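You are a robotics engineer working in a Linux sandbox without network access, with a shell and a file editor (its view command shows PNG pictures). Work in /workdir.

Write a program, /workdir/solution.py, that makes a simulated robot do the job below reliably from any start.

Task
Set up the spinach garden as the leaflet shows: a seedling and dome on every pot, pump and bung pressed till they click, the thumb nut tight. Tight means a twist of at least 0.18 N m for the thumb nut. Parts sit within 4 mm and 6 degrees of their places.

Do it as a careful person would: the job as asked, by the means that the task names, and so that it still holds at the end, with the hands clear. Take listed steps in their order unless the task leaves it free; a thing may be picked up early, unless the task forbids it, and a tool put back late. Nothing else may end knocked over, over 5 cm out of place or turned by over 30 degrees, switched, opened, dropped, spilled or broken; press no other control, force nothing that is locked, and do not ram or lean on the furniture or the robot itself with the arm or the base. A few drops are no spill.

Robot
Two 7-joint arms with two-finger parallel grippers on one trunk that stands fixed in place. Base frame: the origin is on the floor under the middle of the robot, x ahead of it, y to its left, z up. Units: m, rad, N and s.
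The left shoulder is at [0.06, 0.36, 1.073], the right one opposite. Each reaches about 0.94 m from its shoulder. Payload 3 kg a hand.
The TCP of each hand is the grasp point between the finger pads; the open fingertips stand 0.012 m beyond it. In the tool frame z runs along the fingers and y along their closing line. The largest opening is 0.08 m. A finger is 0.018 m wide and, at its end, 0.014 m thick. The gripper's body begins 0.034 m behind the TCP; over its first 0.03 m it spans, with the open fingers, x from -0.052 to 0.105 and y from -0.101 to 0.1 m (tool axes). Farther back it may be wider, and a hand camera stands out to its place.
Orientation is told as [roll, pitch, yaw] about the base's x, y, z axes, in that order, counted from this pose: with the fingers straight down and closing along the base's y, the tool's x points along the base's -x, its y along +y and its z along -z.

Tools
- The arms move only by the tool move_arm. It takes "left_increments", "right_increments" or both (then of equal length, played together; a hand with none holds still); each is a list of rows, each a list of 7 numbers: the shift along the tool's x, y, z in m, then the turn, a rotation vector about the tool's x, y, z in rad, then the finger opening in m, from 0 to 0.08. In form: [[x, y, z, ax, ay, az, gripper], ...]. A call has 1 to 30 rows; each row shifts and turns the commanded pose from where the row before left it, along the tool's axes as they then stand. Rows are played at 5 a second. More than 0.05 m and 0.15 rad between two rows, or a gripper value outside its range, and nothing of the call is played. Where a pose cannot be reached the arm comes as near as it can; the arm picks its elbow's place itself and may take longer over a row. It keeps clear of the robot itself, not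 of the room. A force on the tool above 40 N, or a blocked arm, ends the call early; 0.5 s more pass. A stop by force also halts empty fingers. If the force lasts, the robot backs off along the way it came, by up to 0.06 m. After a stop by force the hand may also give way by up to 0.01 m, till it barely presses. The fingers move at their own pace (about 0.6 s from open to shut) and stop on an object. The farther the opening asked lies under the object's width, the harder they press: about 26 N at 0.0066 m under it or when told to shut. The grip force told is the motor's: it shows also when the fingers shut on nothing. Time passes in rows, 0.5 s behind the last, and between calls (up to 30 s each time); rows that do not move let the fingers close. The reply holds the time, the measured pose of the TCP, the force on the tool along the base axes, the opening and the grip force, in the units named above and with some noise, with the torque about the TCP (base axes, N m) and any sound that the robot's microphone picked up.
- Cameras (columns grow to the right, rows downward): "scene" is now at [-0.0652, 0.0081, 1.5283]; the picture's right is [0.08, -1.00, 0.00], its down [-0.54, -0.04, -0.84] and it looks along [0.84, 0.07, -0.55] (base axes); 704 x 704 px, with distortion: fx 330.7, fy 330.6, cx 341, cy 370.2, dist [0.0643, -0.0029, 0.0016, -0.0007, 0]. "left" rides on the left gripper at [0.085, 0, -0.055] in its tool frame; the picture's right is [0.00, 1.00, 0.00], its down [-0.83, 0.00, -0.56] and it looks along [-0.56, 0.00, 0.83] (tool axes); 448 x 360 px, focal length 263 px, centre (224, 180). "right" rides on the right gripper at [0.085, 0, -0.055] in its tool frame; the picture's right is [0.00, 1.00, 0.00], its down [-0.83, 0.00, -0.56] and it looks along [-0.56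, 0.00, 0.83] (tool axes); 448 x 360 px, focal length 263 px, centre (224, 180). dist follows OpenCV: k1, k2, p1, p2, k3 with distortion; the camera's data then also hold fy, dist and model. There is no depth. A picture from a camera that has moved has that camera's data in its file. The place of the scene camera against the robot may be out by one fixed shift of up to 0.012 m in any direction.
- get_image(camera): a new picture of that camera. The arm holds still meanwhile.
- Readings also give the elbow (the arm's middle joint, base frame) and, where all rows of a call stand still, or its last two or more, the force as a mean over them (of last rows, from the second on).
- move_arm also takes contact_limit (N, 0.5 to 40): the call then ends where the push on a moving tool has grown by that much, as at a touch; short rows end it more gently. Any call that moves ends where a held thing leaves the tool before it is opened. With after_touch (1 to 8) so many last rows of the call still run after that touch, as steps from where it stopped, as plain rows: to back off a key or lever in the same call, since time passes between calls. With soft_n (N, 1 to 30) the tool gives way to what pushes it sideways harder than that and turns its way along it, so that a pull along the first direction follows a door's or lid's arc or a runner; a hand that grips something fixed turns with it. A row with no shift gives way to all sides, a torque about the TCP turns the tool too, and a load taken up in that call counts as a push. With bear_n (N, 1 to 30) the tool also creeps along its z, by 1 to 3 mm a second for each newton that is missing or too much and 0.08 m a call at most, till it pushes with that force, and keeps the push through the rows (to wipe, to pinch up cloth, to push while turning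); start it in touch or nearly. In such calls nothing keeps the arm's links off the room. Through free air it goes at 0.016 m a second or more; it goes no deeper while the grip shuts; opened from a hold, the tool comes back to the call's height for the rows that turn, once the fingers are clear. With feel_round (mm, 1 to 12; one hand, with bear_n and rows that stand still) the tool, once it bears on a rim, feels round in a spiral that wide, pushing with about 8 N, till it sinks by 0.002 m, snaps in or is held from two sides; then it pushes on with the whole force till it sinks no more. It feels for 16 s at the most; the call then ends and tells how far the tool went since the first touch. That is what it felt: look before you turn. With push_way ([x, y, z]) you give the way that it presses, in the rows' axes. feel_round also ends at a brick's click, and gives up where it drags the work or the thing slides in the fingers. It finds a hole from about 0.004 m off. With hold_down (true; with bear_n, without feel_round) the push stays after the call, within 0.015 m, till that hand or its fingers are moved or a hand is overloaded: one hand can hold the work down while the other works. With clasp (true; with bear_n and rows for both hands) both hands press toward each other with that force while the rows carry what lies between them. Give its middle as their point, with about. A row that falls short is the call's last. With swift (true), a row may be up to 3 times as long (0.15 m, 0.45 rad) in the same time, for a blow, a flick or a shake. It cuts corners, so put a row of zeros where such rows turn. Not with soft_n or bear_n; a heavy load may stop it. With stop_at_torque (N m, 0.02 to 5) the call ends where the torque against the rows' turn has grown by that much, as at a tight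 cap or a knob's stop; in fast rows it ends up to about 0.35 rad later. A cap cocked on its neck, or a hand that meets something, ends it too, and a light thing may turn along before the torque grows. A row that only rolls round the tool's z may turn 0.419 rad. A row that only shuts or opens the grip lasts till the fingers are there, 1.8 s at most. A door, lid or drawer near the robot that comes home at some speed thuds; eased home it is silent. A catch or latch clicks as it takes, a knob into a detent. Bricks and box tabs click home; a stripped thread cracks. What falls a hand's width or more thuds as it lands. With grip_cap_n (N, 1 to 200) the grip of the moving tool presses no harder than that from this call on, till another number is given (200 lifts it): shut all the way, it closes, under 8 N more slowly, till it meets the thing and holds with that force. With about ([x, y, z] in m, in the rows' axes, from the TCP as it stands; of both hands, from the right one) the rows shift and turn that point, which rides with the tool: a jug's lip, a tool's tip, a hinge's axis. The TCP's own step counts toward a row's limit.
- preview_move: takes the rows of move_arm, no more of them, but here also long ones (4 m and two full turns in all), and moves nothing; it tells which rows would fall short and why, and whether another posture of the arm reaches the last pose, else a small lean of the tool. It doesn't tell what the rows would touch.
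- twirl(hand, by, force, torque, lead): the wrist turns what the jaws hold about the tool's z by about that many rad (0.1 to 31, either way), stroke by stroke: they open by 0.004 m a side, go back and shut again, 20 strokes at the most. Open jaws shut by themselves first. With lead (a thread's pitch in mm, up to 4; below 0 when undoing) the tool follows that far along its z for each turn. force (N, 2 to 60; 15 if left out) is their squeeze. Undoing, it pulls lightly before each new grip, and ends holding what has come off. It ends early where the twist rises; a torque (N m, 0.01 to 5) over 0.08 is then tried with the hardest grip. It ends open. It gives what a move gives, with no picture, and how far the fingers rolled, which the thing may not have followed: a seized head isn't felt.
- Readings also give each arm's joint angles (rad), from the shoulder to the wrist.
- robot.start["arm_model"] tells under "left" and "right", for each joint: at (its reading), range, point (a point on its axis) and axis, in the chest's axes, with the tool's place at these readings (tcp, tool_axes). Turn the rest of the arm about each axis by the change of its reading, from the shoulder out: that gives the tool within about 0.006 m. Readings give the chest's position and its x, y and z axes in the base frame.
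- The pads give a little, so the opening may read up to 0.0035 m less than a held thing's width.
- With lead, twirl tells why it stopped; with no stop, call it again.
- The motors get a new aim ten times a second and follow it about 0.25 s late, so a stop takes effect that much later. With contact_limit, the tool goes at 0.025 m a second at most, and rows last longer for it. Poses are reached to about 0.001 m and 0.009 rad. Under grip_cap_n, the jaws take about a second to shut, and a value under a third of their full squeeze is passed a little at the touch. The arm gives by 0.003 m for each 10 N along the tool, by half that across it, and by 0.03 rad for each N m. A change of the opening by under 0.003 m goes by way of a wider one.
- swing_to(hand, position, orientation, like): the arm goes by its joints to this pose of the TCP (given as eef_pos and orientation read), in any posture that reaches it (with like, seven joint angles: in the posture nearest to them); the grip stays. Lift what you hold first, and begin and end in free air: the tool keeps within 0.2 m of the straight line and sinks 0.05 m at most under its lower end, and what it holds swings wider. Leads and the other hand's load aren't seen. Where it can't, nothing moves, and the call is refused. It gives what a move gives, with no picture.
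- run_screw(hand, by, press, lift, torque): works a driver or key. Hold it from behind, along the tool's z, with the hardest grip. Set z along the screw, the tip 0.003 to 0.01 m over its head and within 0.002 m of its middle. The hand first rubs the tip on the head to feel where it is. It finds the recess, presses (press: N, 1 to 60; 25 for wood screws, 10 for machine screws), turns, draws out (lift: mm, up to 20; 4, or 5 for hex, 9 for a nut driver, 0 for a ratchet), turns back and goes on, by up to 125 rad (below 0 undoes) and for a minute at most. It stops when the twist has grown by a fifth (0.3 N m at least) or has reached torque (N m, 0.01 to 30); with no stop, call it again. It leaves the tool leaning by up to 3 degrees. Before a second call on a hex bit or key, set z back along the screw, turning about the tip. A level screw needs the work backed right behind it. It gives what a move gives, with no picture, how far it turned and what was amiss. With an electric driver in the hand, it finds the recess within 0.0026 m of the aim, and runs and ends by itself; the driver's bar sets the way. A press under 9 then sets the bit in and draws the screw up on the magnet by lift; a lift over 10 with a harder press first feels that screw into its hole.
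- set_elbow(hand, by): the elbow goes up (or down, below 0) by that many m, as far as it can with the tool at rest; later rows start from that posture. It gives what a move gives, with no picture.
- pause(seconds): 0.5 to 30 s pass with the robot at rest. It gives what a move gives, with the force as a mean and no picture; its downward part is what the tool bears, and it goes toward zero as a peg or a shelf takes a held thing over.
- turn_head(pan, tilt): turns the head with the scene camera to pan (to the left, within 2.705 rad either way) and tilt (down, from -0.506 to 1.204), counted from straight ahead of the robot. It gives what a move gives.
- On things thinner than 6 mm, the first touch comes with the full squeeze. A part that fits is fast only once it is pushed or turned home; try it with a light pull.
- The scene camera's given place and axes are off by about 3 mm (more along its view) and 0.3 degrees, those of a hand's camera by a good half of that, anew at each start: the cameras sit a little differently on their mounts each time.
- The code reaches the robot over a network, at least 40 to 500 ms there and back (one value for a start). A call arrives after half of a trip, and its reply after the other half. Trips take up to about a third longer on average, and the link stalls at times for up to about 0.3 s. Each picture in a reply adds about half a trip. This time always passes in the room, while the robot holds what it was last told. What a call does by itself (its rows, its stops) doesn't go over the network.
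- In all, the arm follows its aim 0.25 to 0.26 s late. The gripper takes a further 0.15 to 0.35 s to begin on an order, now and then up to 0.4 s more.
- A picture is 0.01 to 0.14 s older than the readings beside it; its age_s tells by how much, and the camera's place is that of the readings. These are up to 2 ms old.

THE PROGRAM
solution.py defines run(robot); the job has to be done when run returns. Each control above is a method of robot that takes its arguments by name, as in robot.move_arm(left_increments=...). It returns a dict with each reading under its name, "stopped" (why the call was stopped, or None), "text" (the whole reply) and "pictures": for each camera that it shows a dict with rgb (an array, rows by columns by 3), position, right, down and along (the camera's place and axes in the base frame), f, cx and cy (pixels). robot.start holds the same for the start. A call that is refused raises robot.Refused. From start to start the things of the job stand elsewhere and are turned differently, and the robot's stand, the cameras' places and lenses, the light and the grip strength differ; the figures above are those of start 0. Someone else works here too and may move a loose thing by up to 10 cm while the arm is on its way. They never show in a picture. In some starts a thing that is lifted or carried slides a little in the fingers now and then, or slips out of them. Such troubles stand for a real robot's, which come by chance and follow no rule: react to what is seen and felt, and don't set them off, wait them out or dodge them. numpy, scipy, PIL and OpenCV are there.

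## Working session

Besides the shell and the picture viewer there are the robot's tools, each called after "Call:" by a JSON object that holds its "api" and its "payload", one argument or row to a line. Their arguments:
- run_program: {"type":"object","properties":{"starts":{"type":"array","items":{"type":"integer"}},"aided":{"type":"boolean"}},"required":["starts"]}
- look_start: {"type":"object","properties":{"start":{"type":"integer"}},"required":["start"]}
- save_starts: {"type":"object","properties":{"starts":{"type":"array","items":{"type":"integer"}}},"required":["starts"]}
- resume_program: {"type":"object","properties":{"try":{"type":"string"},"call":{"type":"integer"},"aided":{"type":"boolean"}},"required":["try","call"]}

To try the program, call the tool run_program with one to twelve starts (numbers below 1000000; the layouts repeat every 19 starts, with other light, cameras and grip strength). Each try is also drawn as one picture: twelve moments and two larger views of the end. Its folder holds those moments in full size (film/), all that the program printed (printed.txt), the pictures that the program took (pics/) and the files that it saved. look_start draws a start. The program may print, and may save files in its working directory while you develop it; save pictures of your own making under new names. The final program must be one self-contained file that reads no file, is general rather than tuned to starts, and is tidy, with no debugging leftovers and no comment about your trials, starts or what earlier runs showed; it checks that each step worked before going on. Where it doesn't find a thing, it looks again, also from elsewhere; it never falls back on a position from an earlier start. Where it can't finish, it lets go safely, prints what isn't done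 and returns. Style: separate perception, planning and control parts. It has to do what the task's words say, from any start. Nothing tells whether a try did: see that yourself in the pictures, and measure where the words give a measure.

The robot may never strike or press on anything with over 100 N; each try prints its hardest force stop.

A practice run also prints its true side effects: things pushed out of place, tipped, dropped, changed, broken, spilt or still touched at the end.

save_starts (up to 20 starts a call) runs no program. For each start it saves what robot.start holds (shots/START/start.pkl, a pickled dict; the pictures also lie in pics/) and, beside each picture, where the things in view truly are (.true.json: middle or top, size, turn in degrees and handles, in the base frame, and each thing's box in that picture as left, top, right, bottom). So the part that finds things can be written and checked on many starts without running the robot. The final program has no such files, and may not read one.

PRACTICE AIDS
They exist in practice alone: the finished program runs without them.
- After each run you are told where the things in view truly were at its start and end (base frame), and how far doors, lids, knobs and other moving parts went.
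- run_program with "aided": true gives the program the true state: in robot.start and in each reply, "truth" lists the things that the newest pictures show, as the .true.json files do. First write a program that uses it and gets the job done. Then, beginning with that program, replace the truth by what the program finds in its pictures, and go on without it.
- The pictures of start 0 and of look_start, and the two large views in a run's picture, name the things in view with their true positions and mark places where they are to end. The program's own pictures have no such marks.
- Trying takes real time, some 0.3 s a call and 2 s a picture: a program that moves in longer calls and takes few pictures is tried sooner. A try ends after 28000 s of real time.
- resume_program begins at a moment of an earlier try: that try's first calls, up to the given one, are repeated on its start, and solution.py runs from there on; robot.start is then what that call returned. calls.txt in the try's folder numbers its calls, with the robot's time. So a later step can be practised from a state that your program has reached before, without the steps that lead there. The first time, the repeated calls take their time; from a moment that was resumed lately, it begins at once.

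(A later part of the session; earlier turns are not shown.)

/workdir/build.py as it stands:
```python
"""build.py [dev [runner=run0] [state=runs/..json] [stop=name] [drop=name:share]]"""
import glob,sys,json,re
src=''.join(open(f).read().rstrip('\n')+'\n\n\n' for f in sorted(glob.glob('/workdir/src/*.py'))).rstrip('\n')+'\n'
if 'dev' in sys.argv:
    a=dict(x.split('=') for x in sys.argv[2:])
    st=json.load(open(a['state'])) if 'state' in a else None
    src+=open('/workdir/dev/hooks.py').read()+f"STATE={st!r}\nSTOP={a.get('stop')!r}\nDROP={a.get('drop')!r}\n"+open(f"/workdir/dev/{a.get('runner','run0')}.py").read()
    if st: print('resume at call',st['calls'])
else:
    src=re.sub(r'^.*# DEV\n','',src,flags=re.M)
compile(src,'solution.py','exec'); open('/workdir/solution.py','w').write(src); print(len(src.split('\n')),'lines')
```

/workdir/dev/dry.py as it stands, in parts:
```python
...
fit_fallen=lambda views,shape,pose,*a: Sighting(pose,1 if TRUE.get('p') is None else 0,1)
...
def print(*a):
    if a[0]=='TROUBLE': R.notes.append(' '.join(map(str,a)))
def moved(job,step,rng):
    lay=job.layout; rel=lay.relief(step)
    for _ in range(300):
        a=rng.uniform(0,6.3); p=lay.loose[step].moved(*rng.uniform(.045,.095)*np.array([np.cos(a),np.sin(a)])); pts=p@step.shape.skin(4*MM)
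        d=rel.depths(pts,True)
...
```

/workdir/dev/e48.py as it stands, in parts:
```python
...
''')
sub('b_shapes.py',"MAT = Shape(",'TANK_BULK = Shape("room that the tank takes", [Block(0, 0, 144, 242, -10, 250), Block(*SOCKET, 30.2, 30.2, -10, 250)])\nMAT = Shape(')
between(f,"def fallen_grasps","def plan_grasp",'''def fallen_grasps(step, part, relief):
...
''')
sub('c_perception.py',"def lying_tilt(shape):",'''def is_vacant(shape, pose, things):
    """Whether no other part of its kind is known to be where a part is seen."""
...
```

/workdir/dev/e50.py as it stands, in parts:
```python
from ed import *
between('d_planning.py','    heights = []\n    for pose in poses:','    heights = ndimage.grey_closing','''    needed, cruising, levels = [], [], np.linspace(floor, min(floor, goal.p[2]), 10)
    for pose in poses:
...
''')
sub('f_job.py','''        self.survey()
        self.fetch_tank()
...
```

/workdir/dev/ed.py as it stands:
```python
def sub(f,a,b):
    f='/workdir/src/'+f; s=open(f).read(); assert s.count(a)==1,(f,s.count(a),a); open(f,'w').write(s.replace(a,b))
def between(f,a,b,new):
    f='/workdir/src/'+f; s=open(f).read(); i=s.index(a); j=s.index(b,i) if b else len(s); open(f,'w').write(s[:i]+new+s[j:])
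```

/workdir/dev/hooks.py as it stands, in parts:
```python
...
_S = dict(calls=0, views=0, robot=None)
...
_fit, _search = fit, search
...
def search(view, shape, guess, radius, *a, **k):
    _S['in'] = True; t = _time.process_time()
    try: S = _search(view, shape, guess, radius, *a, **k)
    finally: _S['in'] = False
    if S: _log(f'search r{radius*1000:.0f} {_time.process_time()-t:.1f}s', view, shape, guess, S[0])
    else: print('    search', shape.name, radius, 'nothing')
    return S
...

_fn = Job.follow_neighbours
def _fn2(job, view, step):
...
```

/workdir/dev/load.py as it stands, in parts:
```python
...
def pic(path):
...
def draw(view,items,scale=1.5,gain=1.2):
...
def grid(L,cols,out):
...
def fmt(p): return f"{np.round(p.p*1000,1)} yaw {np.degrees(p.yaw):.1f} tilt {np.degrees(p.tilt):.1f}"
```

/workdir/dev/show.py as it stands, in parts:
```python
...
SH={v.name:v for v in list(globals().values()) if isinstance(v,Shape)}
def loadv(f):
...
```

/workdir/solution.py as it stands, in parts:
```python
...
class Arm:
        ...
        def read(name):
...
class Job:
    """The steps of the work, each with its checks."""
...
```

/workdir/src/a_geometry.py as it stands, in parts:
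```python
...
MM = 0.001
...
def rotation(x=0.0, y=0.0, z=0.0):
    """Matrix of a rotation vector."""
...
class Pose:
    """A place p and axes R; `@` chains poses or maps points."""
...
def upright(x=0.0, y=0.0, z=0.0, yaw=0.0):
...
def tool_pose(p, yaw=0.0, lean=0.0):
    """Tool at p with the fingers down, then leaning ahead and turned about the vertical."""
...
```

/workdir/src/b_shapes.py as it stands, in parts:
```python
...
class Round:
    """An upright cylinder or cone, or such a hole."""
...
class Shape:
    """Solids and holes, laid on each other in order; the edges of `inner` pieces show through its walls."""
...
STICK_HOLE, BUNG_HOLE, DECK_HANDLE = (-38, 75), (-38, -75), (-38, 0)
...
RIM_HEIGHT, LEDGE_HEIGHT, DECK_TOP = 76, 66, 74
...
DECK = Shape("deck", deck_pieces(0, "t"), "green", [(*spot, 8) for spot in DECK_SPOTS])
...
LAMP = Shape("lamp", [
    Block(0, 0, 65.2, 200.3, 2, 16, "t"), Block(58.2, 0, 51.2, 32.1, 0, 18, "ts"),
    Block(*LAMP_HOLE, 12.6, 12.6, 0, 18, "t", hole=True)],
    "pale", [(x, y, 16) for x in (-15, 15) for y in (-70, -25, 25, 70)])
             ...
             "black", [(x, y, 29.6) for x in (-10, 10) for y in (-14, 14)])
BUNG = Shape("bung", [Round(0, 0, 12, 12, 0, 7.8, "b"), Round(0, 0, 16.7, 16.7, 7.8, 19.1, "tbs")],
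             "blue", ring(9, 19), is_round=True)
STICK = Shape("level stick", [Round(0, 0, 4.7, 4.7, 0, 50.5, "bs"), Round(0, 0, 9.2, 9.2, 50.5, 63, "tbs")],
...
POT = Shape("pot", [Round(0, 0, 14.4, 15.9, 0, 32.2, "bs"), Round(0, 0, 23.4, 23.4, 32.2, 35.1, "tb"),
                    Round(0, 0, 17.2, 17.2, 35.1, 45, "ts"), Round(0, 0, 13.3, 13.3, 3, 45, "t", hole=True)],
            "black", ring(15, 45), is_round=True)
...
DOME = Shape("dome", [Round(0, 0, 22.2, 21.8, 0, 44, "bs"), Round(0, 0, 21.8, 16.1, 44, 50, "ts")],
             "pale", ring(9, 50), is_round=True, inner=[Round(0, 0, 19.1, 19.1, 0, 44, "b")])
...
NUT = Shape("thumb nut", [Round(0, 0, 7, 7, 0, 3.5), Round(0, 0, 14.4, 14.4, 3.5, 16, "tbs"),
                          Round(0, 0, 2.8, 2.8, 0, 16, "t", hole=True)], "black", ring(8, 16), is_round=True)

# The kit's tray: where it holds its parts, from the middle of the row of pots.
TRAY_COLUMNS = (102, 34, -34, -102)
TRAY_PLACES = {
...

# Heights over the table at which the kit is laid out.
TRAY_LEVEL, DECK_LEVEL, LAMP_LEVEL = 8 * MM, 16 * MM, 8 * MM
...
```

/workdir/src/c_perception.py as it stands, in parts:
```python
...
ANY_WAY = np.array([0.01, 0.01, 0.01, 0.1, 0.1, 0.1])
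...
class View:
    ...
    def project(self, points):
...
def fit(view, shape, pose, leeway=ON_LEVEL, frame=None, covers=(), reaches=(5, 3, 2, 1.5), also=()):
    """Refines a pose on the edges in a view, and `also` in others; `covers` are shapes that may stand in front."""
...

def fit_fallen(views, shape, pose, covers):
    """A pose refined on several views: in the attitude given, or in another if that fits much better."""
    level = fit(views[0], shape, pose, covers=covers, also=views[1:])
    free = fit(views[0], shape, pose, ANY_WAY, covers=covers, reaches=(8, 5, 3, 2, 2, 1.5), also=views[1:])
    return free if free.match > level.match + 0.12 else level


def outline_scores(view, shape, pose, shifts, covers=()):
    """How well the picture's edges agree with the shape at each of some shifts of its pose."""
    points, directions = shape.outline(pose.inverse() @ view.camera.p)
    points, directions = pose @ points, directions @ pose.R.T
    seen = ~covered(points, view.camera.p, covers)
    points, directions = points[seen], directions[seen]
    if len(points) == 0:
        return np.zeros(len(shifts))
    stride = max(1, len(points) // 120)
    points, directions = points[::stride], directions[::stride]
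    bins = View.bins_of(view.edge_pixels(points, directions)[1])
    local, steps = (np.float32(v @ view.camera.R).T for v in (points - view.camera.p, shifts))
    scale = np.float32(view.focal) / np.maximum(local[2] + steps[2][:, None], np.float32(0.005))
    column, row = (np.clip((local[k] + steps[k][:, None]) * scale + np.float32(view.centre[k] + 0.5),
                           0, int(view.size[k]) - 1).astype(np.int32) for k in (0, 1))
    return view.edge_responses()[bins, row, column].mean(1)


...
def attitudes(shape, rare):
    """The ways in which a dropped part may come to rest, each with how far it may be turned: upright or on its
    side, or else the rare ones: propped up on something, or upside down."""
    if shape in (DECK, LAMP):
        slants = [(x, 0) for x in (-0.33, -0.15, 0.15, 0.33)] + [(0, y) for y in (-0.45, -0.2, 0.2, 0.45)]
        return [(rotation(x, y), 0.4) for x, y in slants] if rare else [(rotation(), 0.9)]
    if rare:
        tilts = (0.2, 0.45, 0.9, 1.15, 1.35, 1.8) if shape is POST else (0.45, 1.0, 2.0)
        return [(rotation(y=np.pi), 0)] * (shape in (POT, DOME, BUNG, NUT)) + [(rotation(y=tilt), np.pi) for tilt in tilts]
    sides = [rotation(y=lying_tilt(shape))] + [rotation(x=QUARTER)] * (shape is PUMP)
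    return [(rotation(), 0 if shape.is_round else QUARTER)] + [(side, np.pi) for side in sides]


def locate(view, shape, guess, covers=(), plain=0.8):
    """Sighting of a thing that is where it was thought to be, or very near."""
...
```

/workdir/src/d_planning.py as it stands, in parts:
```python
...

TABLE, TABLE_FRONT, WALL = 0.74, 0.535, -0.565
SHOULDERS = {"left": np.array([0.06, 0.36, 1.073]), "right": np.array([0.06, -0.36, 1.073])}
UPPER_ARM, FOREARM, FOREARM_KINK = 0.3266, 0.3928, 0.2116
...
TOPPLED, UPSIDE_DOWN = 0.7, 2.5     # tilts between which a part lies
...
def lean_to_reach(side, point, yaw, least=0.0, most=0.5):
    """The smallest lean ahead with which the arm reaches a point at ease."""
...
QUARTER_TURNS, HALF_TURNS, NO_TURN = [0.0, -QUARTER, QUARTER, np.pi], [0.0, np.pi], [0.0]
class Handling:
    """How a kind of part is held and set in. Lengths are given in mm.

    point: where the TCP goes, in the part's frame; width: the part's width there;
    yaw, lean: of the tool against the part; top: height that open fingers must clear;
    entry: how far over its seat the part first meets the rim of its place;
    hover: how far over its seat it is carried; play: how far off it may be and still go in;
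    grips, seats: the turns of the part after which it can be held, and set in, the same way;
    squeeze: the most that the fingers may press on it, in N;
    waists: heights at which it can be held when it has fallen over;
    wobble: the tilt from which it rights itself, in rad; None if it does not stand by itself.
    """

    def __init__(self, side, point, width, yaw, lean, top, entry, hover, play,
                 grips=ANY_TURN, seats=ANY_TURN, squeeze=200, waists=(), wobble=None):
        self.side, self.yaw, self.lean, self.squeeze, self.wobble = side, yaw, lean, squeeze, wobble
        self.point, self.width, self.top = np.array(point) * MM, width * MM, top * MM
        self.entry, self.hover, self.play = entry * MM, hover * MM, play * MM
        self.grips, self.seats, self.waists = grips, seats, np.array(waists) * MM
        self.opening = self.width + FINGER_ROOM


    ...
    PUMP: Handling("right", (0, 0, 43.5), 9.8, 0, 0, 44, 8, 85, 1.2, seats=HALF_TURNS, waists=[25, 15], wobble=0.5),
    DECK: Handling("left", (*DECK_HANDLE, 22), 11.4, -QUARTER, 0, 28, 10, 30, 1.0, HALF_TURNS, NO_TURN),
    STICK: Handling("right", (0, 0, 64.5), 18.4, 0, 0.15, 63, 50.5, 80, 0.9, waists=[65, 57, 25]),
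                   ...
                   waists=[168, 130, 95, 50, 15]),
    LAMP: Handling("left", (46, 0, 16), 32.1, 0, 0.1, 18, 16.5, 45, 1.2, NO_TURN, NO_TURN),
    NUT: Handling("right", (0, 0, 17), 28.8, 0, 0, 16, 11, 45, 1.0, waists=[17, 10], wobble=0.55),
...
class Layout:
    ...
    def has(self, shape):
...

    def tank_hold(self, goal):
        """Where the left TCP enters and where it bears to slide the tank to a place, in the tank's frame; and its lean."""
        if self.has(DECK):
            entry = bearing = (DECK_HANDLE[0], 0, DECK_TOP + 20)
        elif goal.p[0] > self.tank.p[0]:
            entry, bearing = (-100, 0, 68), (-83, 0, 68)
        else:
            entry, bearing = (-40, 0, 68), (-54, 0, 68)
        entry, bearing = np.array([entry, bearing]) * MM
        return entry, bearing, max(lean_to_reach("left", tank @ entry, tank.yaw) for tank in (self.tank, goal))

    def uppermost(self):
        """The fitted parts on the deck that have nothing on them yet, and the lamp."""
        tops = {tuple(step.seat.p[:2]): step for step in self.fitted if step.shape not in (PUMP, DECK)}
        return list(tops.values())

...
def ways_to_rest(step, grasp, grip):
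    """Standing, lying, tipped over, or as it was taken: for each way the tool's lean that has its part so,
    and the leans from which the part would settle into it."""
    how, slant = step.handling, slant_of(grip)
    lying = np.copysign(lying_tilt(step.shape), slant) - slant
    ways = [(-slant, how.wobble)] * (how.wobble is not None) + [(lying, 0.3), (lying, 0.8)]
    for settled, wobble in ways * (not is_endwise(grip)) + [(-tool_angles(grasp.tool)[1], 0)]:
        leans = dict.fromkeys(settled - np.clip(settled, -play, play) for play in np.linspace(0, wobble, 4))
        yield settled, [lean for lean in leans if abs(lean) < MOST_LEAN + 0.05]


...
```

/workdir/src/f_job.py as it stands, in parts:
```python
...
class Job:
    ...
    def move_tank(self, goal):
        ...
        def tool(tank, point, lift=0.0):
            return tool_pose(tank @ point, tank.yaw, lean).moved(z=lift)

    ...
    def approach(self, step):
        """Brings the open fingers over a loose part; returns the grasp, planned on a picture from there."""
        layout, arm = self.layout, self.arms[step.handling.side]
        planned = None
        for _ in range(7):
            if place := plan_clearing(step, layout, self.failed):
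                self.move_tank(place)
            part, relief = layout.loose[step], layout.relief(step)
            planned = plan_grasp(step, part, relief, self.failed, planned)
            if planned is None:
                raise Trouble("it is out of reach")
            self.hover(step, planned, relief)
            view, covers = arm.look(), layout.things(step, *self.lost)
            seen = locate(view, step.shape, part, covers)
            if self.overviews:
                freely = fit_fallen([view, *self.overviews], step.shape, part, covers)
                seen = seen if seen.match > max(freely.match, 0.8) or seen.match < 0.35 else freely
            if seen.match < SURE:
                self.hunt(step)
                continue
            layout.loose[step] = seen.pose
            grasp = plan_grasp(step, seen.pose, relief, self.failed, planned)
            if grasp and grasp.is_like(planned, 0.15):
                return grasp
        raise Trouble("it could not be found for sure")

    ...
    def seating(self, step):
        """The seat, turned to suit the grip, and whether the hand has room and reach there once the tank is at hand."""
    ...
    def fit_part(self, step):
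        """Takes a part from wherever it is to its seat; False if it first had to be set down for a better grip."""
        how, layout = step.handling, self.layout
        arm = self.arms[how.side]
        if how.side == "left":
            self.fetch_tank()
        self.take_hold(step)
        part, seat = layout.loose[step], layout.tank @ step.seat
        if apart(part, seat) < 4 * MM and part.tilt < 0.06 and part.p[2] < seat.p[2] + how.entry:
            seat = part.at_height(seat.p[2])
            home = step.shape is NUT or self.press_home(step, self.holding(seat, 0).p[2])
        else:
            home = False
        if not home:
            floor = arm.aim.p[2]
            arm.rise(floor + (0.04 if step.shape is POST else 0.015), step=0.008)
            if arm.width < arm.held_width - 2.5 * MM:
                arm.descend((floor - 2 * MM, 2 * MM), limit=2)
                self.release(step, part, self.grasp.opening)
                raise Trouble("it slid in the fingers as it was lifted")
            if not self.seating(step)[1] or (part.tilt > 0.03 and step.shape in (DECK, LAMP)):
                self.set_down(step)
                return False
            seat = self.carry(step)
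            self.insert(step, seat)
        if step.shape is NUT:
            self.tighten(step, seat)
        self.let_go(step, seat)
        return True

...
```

View /workdir/tmp/a.png

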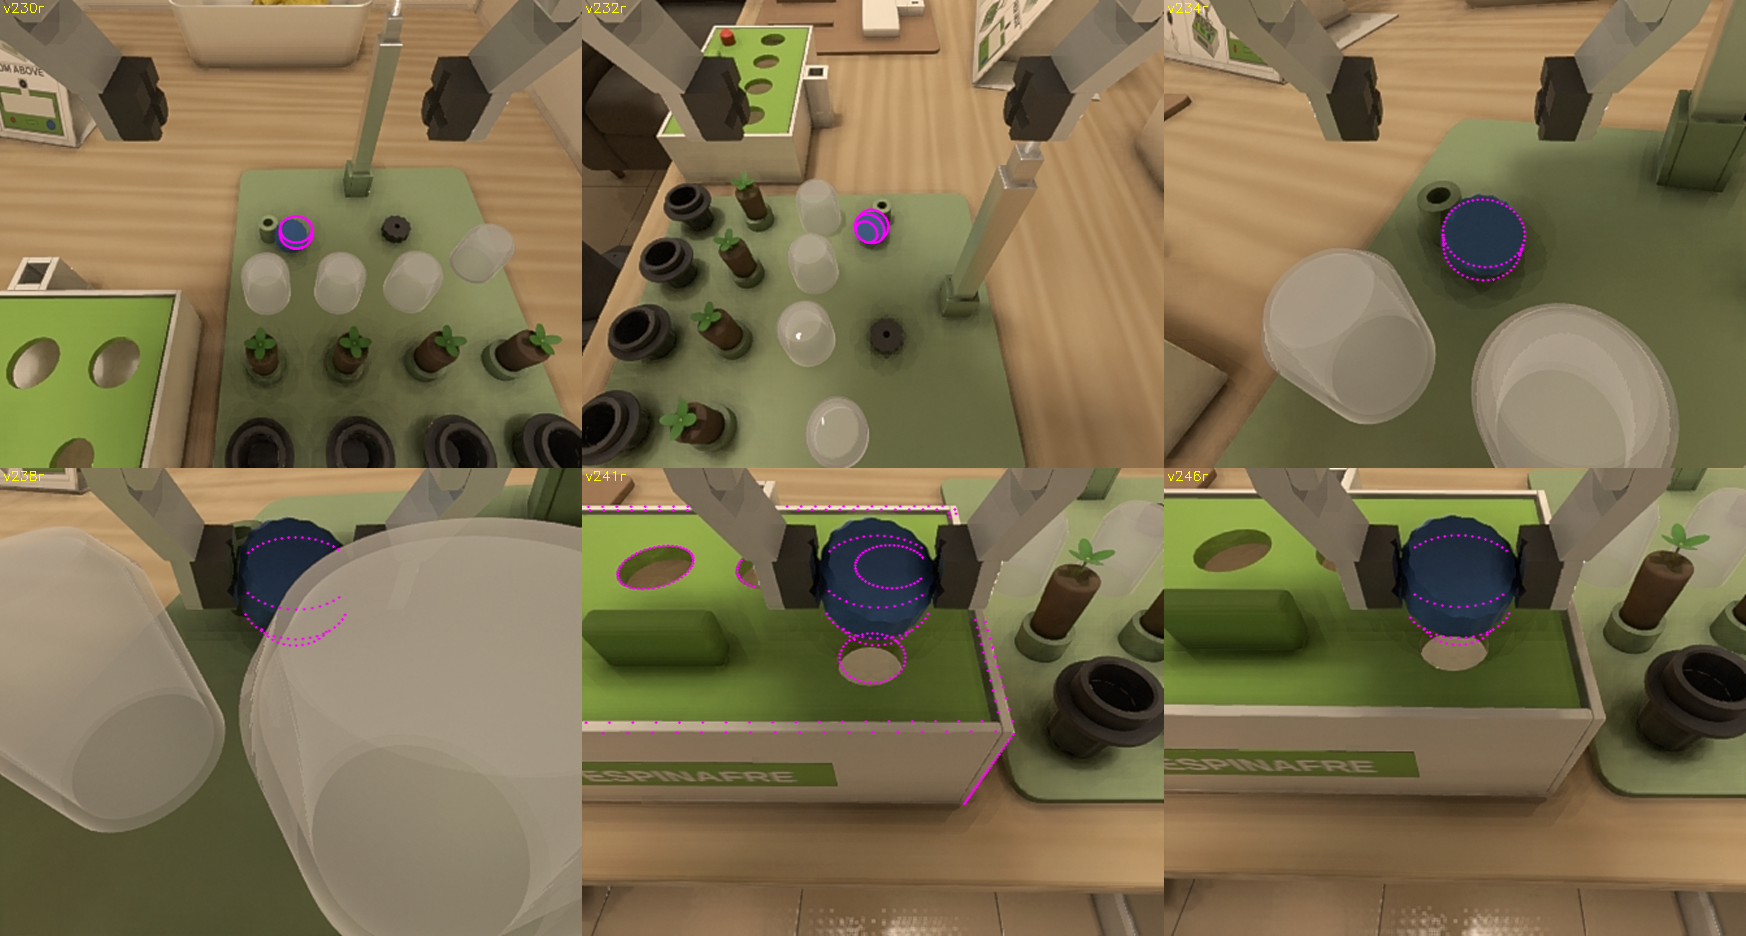

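```bash
cd /workdir/dev; cat > e51.py <<'E'
from ed import *
between('c_perception.py','def fit_fallen','def outline_scores','''def fit_fallen(views, shape, pose, covers):
    """A pose refined on some views: in the attitude given, the other way up, or in any if that fits much better."""
    options = dict(covers=covers, reaches=(8, 5, 3, 2, 2, 1.5), also=views[1:])
    found = [fit(views[0], shape, pose, covers=covers, also=views[1:])]
    if shape in STANDS_ON_ITS_HEAD and np.sin(pose.tilt) < 0.05:
        found.append(fit(views[0], shape, pose @ Pose(2 * shape.middle, rotation(y=np.pi)), **options))
    level = max(found, key=lambda sighting: sighting.match)
    free = fit(views[0], shape, pose, ANY_WAY, **options) if len(views) > 1 else level
    return free if free.match > level.match + 0.12 else level


''')
sub('c_perception.py','[(rotation(y=np.pi), 0)] * (shape in (POT, DOME, BUNG, NUT))','[(rotation(y=np.pi), 0)] * (shape in STANDS_ON_ITS_HEAD)')
sub('b_shapes.py','''
# The kit's tray''','''STANDS_ON_ITS_HEAD = (POT, DOME, BUNG, NUT)

# The kit's tray''')
sub('f_job.py','            if self.overviews:\n                freely','            if self.overviews or self.last_held:\n                freely')
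sub('f_job.py','''            if not self.seating(step)[1] or (part.tilt > 0.03 and step.shape in (DECK, LAMP)):''','''            if not self.seating(step)[1] or (0.03 < part.tilt < TOPPLED and how.wobble > 0.2):''')
sub('d_planning.py','wobble: the tilt from which it rights itself, in rad; None if it does not stand by itself.','wobble: the tilt from which it rights itself, in rad; 0 if it does not stand by itself.')
sub('d_planning.py','waists=(), wobble=None)','waists=(), wobble=0.0)')
sub('d_planning.py','(how.wobble is not None)','(how.wobble > 0)')
sub('d_planning.py','HALF_TURNS, NO_TURN),','HALF_TURNS, NO_TURN, wobble=1),')
sub('d_planning.py','NO_TURN, NO_TURN),','NO_TURN, NO_TURN, wobble=1),')
between('d_planning.py','    def tank_hold','    def uppermost','''    def tank_hold(self, goal):
        """Where the left TCP enters and where it bears to slide the tank to a place, in the tank's frame;
        and the least lean of the tool, which must not change while it holds the deck's handle."""
        if self.has(DECK):
            handle = MM * np.array([*DECK_HANDLE, DECK_TOP + 20])
            return handle, handle, max(lean_to_reach("left", tank @ handle, tank.yaw) for tank in (self.tank, goal))
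        entry, bearing = (-100, -83) if goal.p[0] > self.tank.p[0] else (-40, -54)
        return MM * np.array([entry, 0, 68]), MM * np.array([bearing, 0, 68]), 0.0

''')
sub('f_job.py','''            return tool_pose(tank @ point, tank.yaw, lean).moved(z=lift)''','''            return tool_pose(tank @ point, tank.yaw, lean_to_reach("left", tank @ entry, tank.yaw, lean)).moved(z=lift)''')
E
python3 e51.py; cat > t16.py <<'E'
import sys; sys.argv=['','x','1','1']
from show import *
R='/workdir/runs/038_start1/'
v224,v226,v228,v317=[loadv(R+n)[1] for n in ('v224r','v226r','v228r','v317r')]
for views,p in (([v226],upright(.8216,-.234,.748)),([v228,v226],upright(.8216,-.234,.748)),([v228],upright(.8216,-.234,.748)),([v317],upright(.8096,-.2348,.748))):
    s=fit_fallen(views,BUNG,p,[]); print(len(views),fmt(s.pose),s.match)
# upright ones must stay upright
import random
for run in ('033_start106','033_start109','030_start104','036_start112'):
  out=[]
  for f in sorted(glob.glob(f'/workdir/runs/{run}/v*.json')):
    d=json.load(open(f)); x=[x for x in d['fits'] if x[4]=='fit']
    if x and SH[x[0][0]] in STANDS_ON_ITS_HEAD and x[0][3]>.55 and np.array(d['reading'][0])[2]>.8 and x[0][1][2]<.76:
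        d,v=loadv(f[:-5]); sh=SH[x[0][0]]; p=Pose(x[0][1],np.array(x[0][2])); o=dict(reaches=(8,5,3,2,2,1.5))
        out.append(f"{sh.name[-4:]} {fit(v,sh,p).match:.2f}/{fit(v,sh,p@Pose(2*sh.middle,rotation(y=np.pi)),**o).match:.2f}")
  print(*out,sep=', ')
E
python3 t16.py; python3 dry.py 9 1
```

```text
1 [ 821.6 -234.   748. ] yaw 0.0 tilt 0.0 0.97826087474823
2 [ 824.8 -234.6  742.9] yaw 0.0 tilt 1.1 0.9318181872367859
1 [ 821.6 -234.8  748. ] yaw -0.0 tilt 0.0 0.6395348906517029
1 [ 809.  -233.7  767.1] yaw 90.0 tilt 180.0 0.6759259104728699
bung 0.94/0.36, pot 0.70/0.32, pot 0.75/0.31, pot 0.72/0.32, pot 0.73/0.38, dome 0.89/0.34, dome 0.87/0.26, dome 0.88/0.29, dome 0.89/0.29,  nut 0.69/0.60
bung 0.95/0.34, pot 0.75/0.33, pot 0.72/0.32, pot 0.73/0.25, pot 0.73/0.29, dome 0.87/0.27, dome 0.86/0.22, dome 0.86/0.22, dome 0.91/0.23,  nut 0.68/0.51
bung 0.94/0.41, pot 0.75/0.35, pot 0.74/0.35, pot 0.74/0.37, pot 0.76/0.35, dome 0.92/0.31, dome 0.91/0.29, dome 0.92/0.31, dome 0.92/0.29,  nut 0.73/0.56
bung 0.96/0.31, pot 0.72/0.33, pot 0.73/0.38, pot 0.75/0.37, pot 0.76/0.35, dome 0.89/0.31, dome 0.88/0.25, dome 0.88/0.28, dome 0.89/0.25,  nut 0.76/0.48
9 0 194 27s 
```

```bash
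cd /workdir/dev; cat > t16.py <<'E'
import sys; sys.argv=['','x','1','1']
from show import *
R='/workdir/runs/038_start1/'
V=[loadv(R+n)[1] for n in ('v224r','v226r','v228r')]
p=upright(.824,-.234,.748)@Pose(2*BUNG.middle,rotation(y=np.pi))
s=fit(V[2],BUNG,p,reaches=(8,5,3,2,2,1.5),also=V[:2]); print(fmt(s.pose),s.match)
s2=fit(V[2],BUNG,s.pose,ANY_WAY,reaches=(8,5,3,2,2,1.5),also=V[:2]); print(fmt(s2.pose),s2.match)
L=[]
def cut(v,items,c):
    im=draw(v,items,5,1.8); q=((v.size-1-v.project(c))*5).astype(int); return im[q[1]-240:q[1]+240,q[0]-240:q[0]+240]
c=s.pose@BUNG.middle
d,v=loadv('/workdir/runs/038_start1/v215r'); x=d['fits'][0]; u=Pose(x[1],np.array(x[2]))
grid([cut(V[2],[],c),cut(V[2],[(BUNG,s.pose)],c),cut(V[2],[(BUNG,s2.pose)],c),cut(v,[(BUNG,u)],u@BUNG.middle)],4,'/workdir/tmp/a.png')
E
ls ../runs/038_start1/v21*.png; python3 t16.py
```

```text
../runs/038_start1/v210r.png
../runs/038_start1/v212r.png
../runs/038_start1/v215r.png
../runs/038_start1/v219r.png
[ 826.3 -234.   767.1] yaw -90.0 tilt 180.0 0.6960486173629761
[ 824.9 -234.1  768.1] yaw -1.6 tilt 175.9 0.746268630027771
```

View /workdir/tmp/a.png

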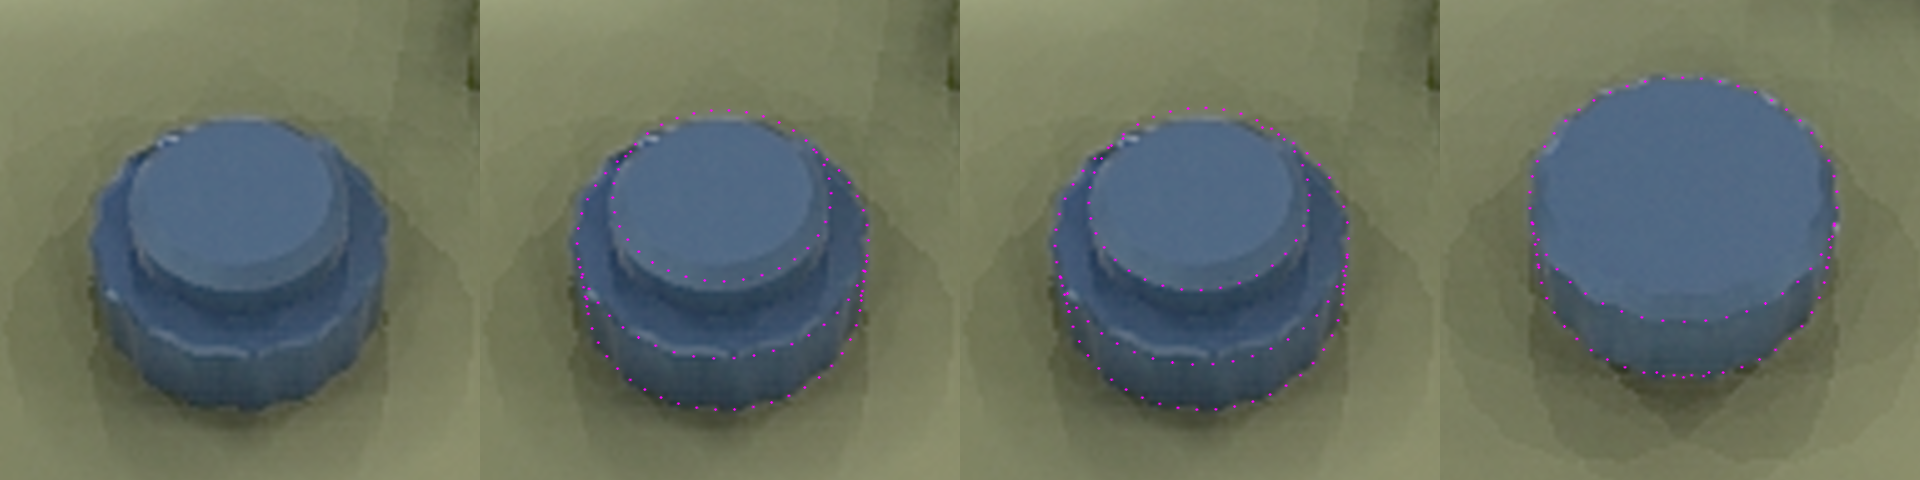

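```bash
cd /workdir/dev; cat > e52.py <<'E'
from ed import *
sub('b_shapes.py','''BUNG = Shape("bung", [Round(0, 0, 12, 12, 0, 7.8, "b"), Round(0, 0, 16.7, 16.7, 7.8, 19.1, "tbs")],
             "blue"''','''BUNG = Shape("bung", [Round(0, 0, 10.3, 12, 0, 1.5, "b"), Round(0, 0, 12, 12, 1.5, 7.8, "tbs"),
                      Round(0, 0, 16.7, 16.7, 7.8, 19.1, "tbs")],
             "blue"''')
sub('c_perception.py','''    return free if free.match > level.match + 0.12 else level''','''    lowest = [(sighting.pose @ shape.hull)[:, 2].min() for sighting in (free, level)]
    sunk = lowest[0] < min(lowest[1], TABLE + TRAY_LEVEL) - 3 * MM
    return free if free.match > level.match + 0.12 and not sunk else level''')
sub('d_planning.py','TABLE, TABLE_FRONT, WALL = 0.74, 0.535, -0.565\n','')
sub('b_shapes.py','''# Heights over the table at''','''# The room: the height of the table, the x of its front edge, and the y that the hand must keep to the wall.
TABLE, TABLE_FRONT, WALL = 0.74, 0.535, -0.565
# Heights over the table at''')
E
python3 e52.py;  cat > t17.py <<'E'
import sys; sys.argv=['','x','1','1']
from show import *
R='/workdir/runs/038_start1/'
v224,v226,v228,v317=[loadv(R+n)[1] for n in ('v224r','v226r','v228r','v317r')]
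for views,p in (([v226],upright(.8216,-.234,.748)),([v228,v226],upright(.8216,-.234,.748)),([v228],upright(.8216,-.234,.748)),([v317],upright(.8096,-.2348,.748))):
    s=fit_fallen(views,BUNG,p,[]); print(len(views),fmt(s.pose),s.match)
for run in ('033_start106','033_start109','030_start104','036_start112'):
  out=[]
  for f in sorted(glob.glob(f'/workdir/runs/{run}/v*.json')):
    d=json.load(open(f)); x=[x for x in d['fits'] if x[4]=='fit']
    if x and SH[x[0][0]] in (BUNG,) and x[0][3]>.55 and np.array(d['reading'][0])[2]>.8 :
        d,v=loadv(f[:-5]); sh=SH[x[0][0]]; p=Pose(x[0][1],np.array(x[0][2])); o=dict(reaches=(8,5,3,2,2,1.5))
        out.append(f"{sh.name[-4:]} {x[0][3]:.2f} {fit(v,sh,p).match:.2f}/{fit(v,sh,p@Pose(2*sh.middle,rotation(y=np.pi)),**o).match:.2f}")
  print(*out,sep=', ')
E
python3 t17.py
```

```text
1 [ 821.6 -234.   748. ] yaw 0.0 tilt 0.0 0.9879518151283264
2 [ 826.5 -233.9  767.1] yaw -90.0 tilt 180.0 0.8054588437080383
1 [ 821.6 -234.8  748. ] yaw -0.0 tilt 0.0 0.6219512224197388
1 [ 808.7 -233.3  767.1] yaw -90.0 tilt 180.0 0.8407108783721924
bung 0.96 0.95/0.22, bung 0.88 0.85/0.26
bung 0.95 0.95/0.26, bung 0.89 0.86/0.22
bung 0.94 0.95/0.28, bung 0.89 0.86/0.18
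bung 0.96 0.98/0.22, bung 0.72 0.83/0.25, bung 0.84 0.86/0.25
```

```bash
cd /workdir/dev; cat > e53.py <<'E'
from ed import *
between('c_perception.py','''    options = dict(covers=covers, reaches=(8''','''    lowest = [''','''    guesses = [pose]
    if shape in STANDS_ON_ITS_HEAD and np.sin(pose.tilt) < 0.05:
        guesses.append(locate(views[0], shape, pose @ Pose(2 * shape.middle, rotation(y=np.pi)), covers).pose)
    level = max((fit(views[0], shape, guess, covers=covers, also=views[1:]) for guess in guesses), key=lambda seen: seen.match)
    if len(views) == 1:
        return level
    free = fit(views[0], shape, pose, ANY_WAY, covers=covers, reaches=(8, 5, 3, 2, 2, 1.5), also=views[1:])
''')
E
python3 e53.py; python3 t17.py | head -4; sed -i 's/^_search_dummy//' hooks.py; python3 - <<'E'
s=open('/workdir/dev/hooks.py').read()
s=s.replace("""    _S['in'] = True; t = _time.process_time()
    try: S = _search(view, shape, guess, radius, *a, **k)
    finally: _S['in'] = False
    if S:""","""    was = _S.get('in'); _S['in'] = True; t = _time.process_time()
    try: S = _search(view, shape, guess, radius, *a, **k)
    finally: _S['in'] = was
    if was or _S.get('quiet'): pass
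    elif S:""")
s=s.replace("""_fn = Job.follow""","""_sg = slid_grip
def slid_grip(*a):
    _S['quiet'] = True
    try: return _sg(*a)
    finally: _S['quiet'] = False
_fn = Job.follow""")
open('/workdir/dev/hooks.py','w').write(s)
E
cd ..; python3 build.py dev "drop=pump:rt,deck:r,level stick:r,bung:r" "stop=pot 1"; python3 -c "import runpy;runpy.run_path('solution.py')"
```

```text
1 [ 821.6 -234.   748. ] yaw 0.0 tilt 0.0 0.9879518151283264
2 [ 826.5 -233.9  767.1] yaw -90.0 tilt 180.0 0.8084090948104858
1 [ 826.3 -233.7  767.1] yaw -90.0 tilt 180.0 0.8365228176116943
1 [ 808.7 -233.3  767.1] yaw -90.0 tilt 180.0 0.8229149580001831
2047 lines
```

Call:
{"api": "run_program", "payload": {
  "starts": [1,3,4,9],
  "aided": true
}}

```text
start 1: the program ran to its end; ended at 942 s after 420 calls; force stops 0; side effects: none; picture: runs/039_start1/film.png
truly, at the start (base frame, m): garden tank middle [0.828, 0.06, 0.778], turned -83.0 degrees; planting deck middle [0.673, 0.374, 0.77], turned -96.0 degrees; net pot middle [0.6, -0.19, 0.77], turned -84.0 degrees; spinach seedling middle [0.667, -0.182, 0.781], turned -84.0 degrees; seedling dome middle [0.734, -0.175, 0.773], turned -84.0 degrees; net pot middle [0.608, -0.257, 0.77], turned -84.0 degrees; spinach seedling middle [0.674, -0.25, 0.781], turned -84.0 degrees; seedling dome middle [0.742, -0.242, 0.773], turned -84.0 degrees; net pot middle [0.615, -0.325, 0.77], turned -84.0 degrees; spinach seedling middle [0.682, -0.317, 0.781], turned -84.0 degrees; seedling dome middle [0.749, -0.31, 0.773], turned -84.0 degrees; net pot middle [0.623, -0.393, 0.77], turned -84.0 degrees; spinach seedling middle [0.69, -0.385, 0.781], turned -84.0 degrees; seedling dome middle [0.757,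 -0.377, 0.773], turned -84.0 degrees; level stick middle [0.802, -0.167, 0.781], turned -84.0 degrees; lamp post middle [0.88, -0.261, 0.85], turned -84.0 degrees
truly, at the end (base frame, m): garden tank middle [0.658, -0.002, 0.778], turned -90.0 degrees; planting deck middle [0.643, -0.001, 0.82], turned -90.0 degrees; net pot middle [0.602, -0.19, 0.77], turned -84.0 degrees; spinach seedling middle [0.669, -0.183, 0.781], turned -84.0 degrees; seedling dome middle [0.736, -0.176, 0.773], turned -84.0 degrees; net pot middle [0.609, -0.258, 0.77], turned -84.0 degrees; spinach seedling middle [0.676, -0.251, 0.781], turned -84.0 degrees; seedling dome middle [0.743, -0.244, 0.773], turned -84.0 degrees; net pot middle [0.616, -0.325, 0.77], turned -84.0 degrees; spinach seedling middle [0.683, -0.318, 0.781], turned -84.0 degrees; seedling dome middle [0.751, -0.311, 0.773], turned -84.0 degrees; net pot middle [0.623, -0.393, 0.77], turned -84.0 degrees; spinach seedling middle [0.69, -0.386, 0.781], turned -84.0 degrees; seedling dome middle [0.758, -0.379, 0.773], turned -84.0 degrees; level stick middle [0.605, 0.075, 0.797], turned -173.0 degrees; lamp post middle [0.881, -0.263, 0.85], turned -84.0 degrees
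==============================================================================================================================================================================================================================================================================================================================================================================================================================================================================================================================================================================================================================================================================================================================================================================================================================================================================================================================================================================================================================================================================================================================================================================================================================================================================================================================================================================================================================================================================================================================================================================================================================================================================================================================================================================================================================================================================================================================================================================================================================================================================================
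pump DROPPED at 0.65 #22; deck DROPPED at 0.19 #116; deck it does not go in #183; level stick DROPPED at 0.97 #216; bung DROPPED at 0.48 #300; bung it does not go in #386; bung it did not touch down #389; bung it did not touch down #392; bung it did not touch down #395; bung it did not touch down #398; bung it did not touch down #401; bung it did not touch down #404; bung it did not touch down #407; bung it did not touch down #410; Stopped at the bung: it did not touch down. #419

start 3: the program ran to its end; ended at 416 s after 142 calls; force stops 0; side effects: none; picture: runs/039_start3/film.png
truly, at the start (base frame, m): garden tank middle [0.83, 0.046, 0.778], turned -91.0 degrees; planting deck middle [0.698, 0.35, 0.77], turned -85.0 degrees; net pot middle [0.62, -0.173, 0.77], turned -90.0 degrees; spinach seedling middle [0.687, -0.173, 0.781], turned -90.0 degrees; seedling dome middle [0.755, -0.173, 0.773], turned -90.0 degrees; net pot middle [0.62, -0.241, 0.77], turned -90.0 degrees; spinach seedling middle [0.687, -0.241, 0.781], turned -90.0 degrees; seedling dome middle [0.755, -0.241, 0.773], turned -90.0 degrees; net pot middle [0.62, -0.309, 0.77], turned -90.0 degrees; spinach seedling middle [0.687, -0.309, 0.781], turned -90.0 degrees; seedling dome middle [0.755, -0.309, 0.773], turned -90.0 degrees; net pot middle [0.62, -0.377, 0.77], turned -90.0 degrees; spinach seedling middle [0.687, -0.377, 0.781], turned -90.0 degrees; seedling dome middle [0.755, -0.377, 0.773], turned -90.0 degrees; level stick middle [0.823, -0.173, 0.781], turned -90.0 degrees; lamp post middle [0.89, -0.275, 0.85], turned -90.0 degrees
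truly, at the end (base frame, m): garden tank middle [0.668, 0.014, 0.778], turned -88.0 degrees; planting deck middle [0.811, 0.104, 0.791], turned -63.0 degrees; net pot middle [0.62, -0.173, 0.77], turned -90.0 degrees; spinach seedling middle [0.687, -0.173, 0.781], turned -90.0 degrees; seedling dome middle [0.755, -0.173, 0.773], turned -90.0 degrees; net pot middle [0.62, -0.241, 0.77], turned -90.0 degrees; spinach seedling middle [0.687, -0.241, 0.781], turned -90.0 degrees; seedling dome middle [0.754, -0.24, 0.773], turned -90.0 degrees; net pot middle [0.62, -0.309, 0.77], turned -90.0 degrees; spinach seedling middle [0.687, -0.309, 0.781], turned -90.0 degrees; seedling dome middle [0.75, -0.31, 0.773], turned -88.0 degrees; net pot middle [0.62, -0.377, 0.77], turned -90.0 degrees; spinach seedling middle [0.687, -0.377, 0.781], turned -90.0 degrees; seedling dome middle [0.755, -0.377, 0.773], turned -90.0 degrees; level stick middle [0.823, -0.173, 0.781], turned -90.0 degrees; lamp post middle [0.89, -0.275, 0.85], turned -90.0 degrees
=================================================================================================================================================================================================================================================================================================================================================================================================================================================================================================================================================================================================================================================================================================================================================================================================================================================================================================================================================================================================================================================================================================================================================================================================================================================================================================================================================================================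===========================================================================================================================================================================================================================================================================================================================================================================================================================================================================================================================================================================================================================================================================================
pump DROPPED at 0.19 #22; pump the fingers did not close on it #34; pump the fingers met something beside it #39; pump the fingers met something beside it #44; deck DROPPED at 0.75 #118; deck it is out of reach #127; deck it is out of reach #128; deck it is out of reach #129; deck it is out of reach #130; deck it is out of reach #131; deck it is out of reach #132; deck it is out of reach #133; deck it is out of reach #134; deck it is out of reach #135; Stopped at the deck: it is out of reach. #141

start 4: the program ran to its end; ended at 152 s after 44 calls; force stops 0; side effects: gd pump is still touched; picture: runs/039_start4/film.png
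truly, at the start (base frame, m): garden tank middle [0.818, 0.033, 0.778], turned -63.0 degrees; planting deck middle [0.705, 0.342, 0.77], turned -89.0 degrees; net pot middle [0.609, -0.219, 0.77], turned -90.0 degrees; spinach seedling middle [0.676, -0.219, 0.781], turned -90.0 degrees; seedling dome middle [0.744, -0.219, 0.773], turned -90.0 degrees; net pot middle [0.609, -0.287, 0.77], turned -90.0 degrees; spinach seedling middle [0.676, -0.287, 0.781], turned -90.0 degrees; seedling dome middle [0.744, -0.287, 0.773], turned -90.0 degrees; net pot middle [0.609, -0.355, 0.77], turned -90.0 degrees; spinach seedling middle [0.676, -0.355, 0.781], turned -90.0 degrees; seedling dome middle [0.744, -0.355, 0.773], turned -90.0 degrees; net pot middle [0.609, -0.423, 0.77], turned -90.0 degrees; spinach seedling middle [0.676, -0.423, 0.781], turned -90.0 degrees; seedling dome middle [0.744, -0.423, 0.773], turned -90.0 degrees; level stick middle [0.812, -0.219, 0.781], turned -90.0 degrees; lamp post middle [0.879, -0.321, 0.85], turned -90.0 degrees
truly, at the end (base frame, m): garden tank middle [0.658, -0.029, 0.778], turned -89.0 degrees; planting deck middle [0.705, 0.342, 0.77], turned -89.0 degrees; net pot middle [0.609, -0.219, 0.77], turned -90.0 degrees; spinach seedling middle [0.676, -0.219, 0.781], turned -90.0 degrees; net pot middle [0.609, -0.287, 0.77], turned -90.0 degrees; spinach seedling middle [0.676, -0.287, 0.781], turned -90.0 degrees; seedling dome middle [0.744, -0.287, 0.773], turned -90.0 degrees; net pot middle [0.609, -0.355, 0.77], turned -90.0 degrees; spinach seedling middle [0.676, -0.355, 0.781], turned -90.0 degrees; seedling dome middle [0.744, -0.355, 0.773], turned -90.0 degrees; net pot middle [0.609, -0.423, 0.77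], turned -90.0 degrees; spinach seedling middle [0.676, -0.423, 0.781], turned -90.0 degrees; seedling dome middle [0.744, -0.423, 0.773], turned -90.0 degrees; grow light hood middle [0.883, 0.345, 0.757], turned -89.0 degrees; water pump middle [0.611, -0.088, 0.768], turned 81.0 degrees; filler bung middle [0.812, -0.287, 0.758], turned -90.0 degrees
error: (-215:Assertion failed) !_map1.empty() in function 'remap'


=======================================================================================================================================================================================================================================================================================================================================================================================================================================================================================================================================================================================================================================================================================================================================================================================================================================================================================================================================================================================================================================================================================================================================================================================================================================================================================================================================================================================================================================================================================================================================================================================================================================================================================================================================================================================================================================================================================================================================================================================================================================================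=============================================================================================================================
pump DROPPED at 0.89 #25; ^^^^^^^^^^^^^^^^^^^
                                  borderMode=cv2.BORDER_REPLICATE) / 3
                                  ^^^^^^^^^^^^^^^^^^^^^^^^^^^^^^^^
cv2.error: OpenCV(4.12.0) /io/opencv/modules/imgproc/src/imgwarp.cpp:1703: error: (-215:Assertion failed) !_map1.empty() in function 'remap'

 #43

start 9: the program ran to its end; ended at 693 s after 286 calls; force stops 0; side effects: none; picture: runs/039_start9/film.png
truly, at the start (base frame, m): garden tank middle [0.875, 0.02, 0.778], turned -89.0 degrees; planting deck middle [0.683, 0.341, 0.77], turned -100.0 degrees; net pot middle [0.618, -0.163, 0.77], turned -93.0 degrees; spinach seedling middle [0.685, -0.166, 0.781], turned -93.0 degrees; seedling dome middle [0.753, -0.169, 0.773], turned -93.0 degrees; net pot middle [0.614, -0.23, 0.77], turned -93.0 degrees; spinach seedling middle [0.681, -0.234, 0.781], turned -93.0 degrees; seedling dome middle [0.749, -0.237, 0.773], turned -93.0 degrees; net pot middle [0.611, -0.298, 0.77], turned -93.0 degrees; spinach seedling middle [0.678, -0.302, 0.781], turned -93.0 degrees; seedling dome middle [0.746, -0.305, 0.773], turned -93.0 degrees; net pot middle [0.608, -0.366, 0.77], turned -93.0 degrees; spinach seedling middle [0.675, -0.37, 0.781], turned -93.0 degrees; seedling dome middle [0.743, -0.373, 0.773], turned -93.0 degrees; level stick middle [0.82, -0.172, 0.781], turned -93.0 degrees; lamp post middle [0.882, -0.277, 0.85], turned -93.0 degrees
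truly, at the end (base frame, m): garden tank middle [0.656, 0.02, 0.778], turned -93.0 degrees; planting deck middle [0.641, 0.02, 0.82], turned -93.0 degrees; net pot middle [0.618, -0.163, 0.77], turned -93.0 degrees; spinach seedling middle [0.685, -0.166, 0.781], turned -93.0 degrees; seedling dome middle [0.753, -0.169, 0.773], turned -93.0 degrees; net pot middle [0.614, -0.231, 0.77], turned -93.0 degrees; spinach seedling middle [0.681, -0.234, 0.781], turned -93.0 degrees; seedling dome middle [0.749, -0.237, 0.773], turned -93.0 degrees; net pot middle [0.611, -0.298, 0.77], turned -93.0 degrees; spinach seedling middle [0.678, -0.302, 0.781], turned -93.0 degrees; seedling dome middle [0.746, -0.305, 0.773], turned -93.0 degrees; net pot middle [0.608, -0.366, 0.77], turned -93.0 degrees; spinach seedling middle [0.675, -0.37, 0.781], turned -93.0 degrees; seedling dome middle [0.743, -0.373, 0.773], turned -93.0 degrees; level stick middle [0.606, 0.098, 0.797], turned 161.0 degrees; lamp post middle [0.882, -0.277, 0.85], turned -93.0 degrees
99 1.0
  #286 t693.2 r 19  p[671.4, -250.2, 1029.7] o[-0.002, 0.002, 1.574] F[-0.01, -0.19, -0.09] M[0.0, 0.02, -0.01] w80.0/0.1 ey-0.30 q[0.2, 1.1, -1.5] 
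== pot 1 (after call 286)
STOPPED as asked
The garden is set up.
====================================================================================================================================================================================================================================================================================================================================================================================================================================================================================================================================================================================================================================================================================================================================================================================================================================================================================================================================================================================================================================================================================================================================================================================================================================================================================================================================================================================================================================================================================================================================================================================================================================================================================================================================================================================================================================================================================================================================================================================================================================================================================================================================================================================
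pump DROPPED at 0.55 #23; pump the fingers did not close on it #37; deck DROPPED at 0.43 #119; level stick DROPPED at 0.30 #167; bung DROPPED at 0.72 #237; STOPPED as asked #286
```

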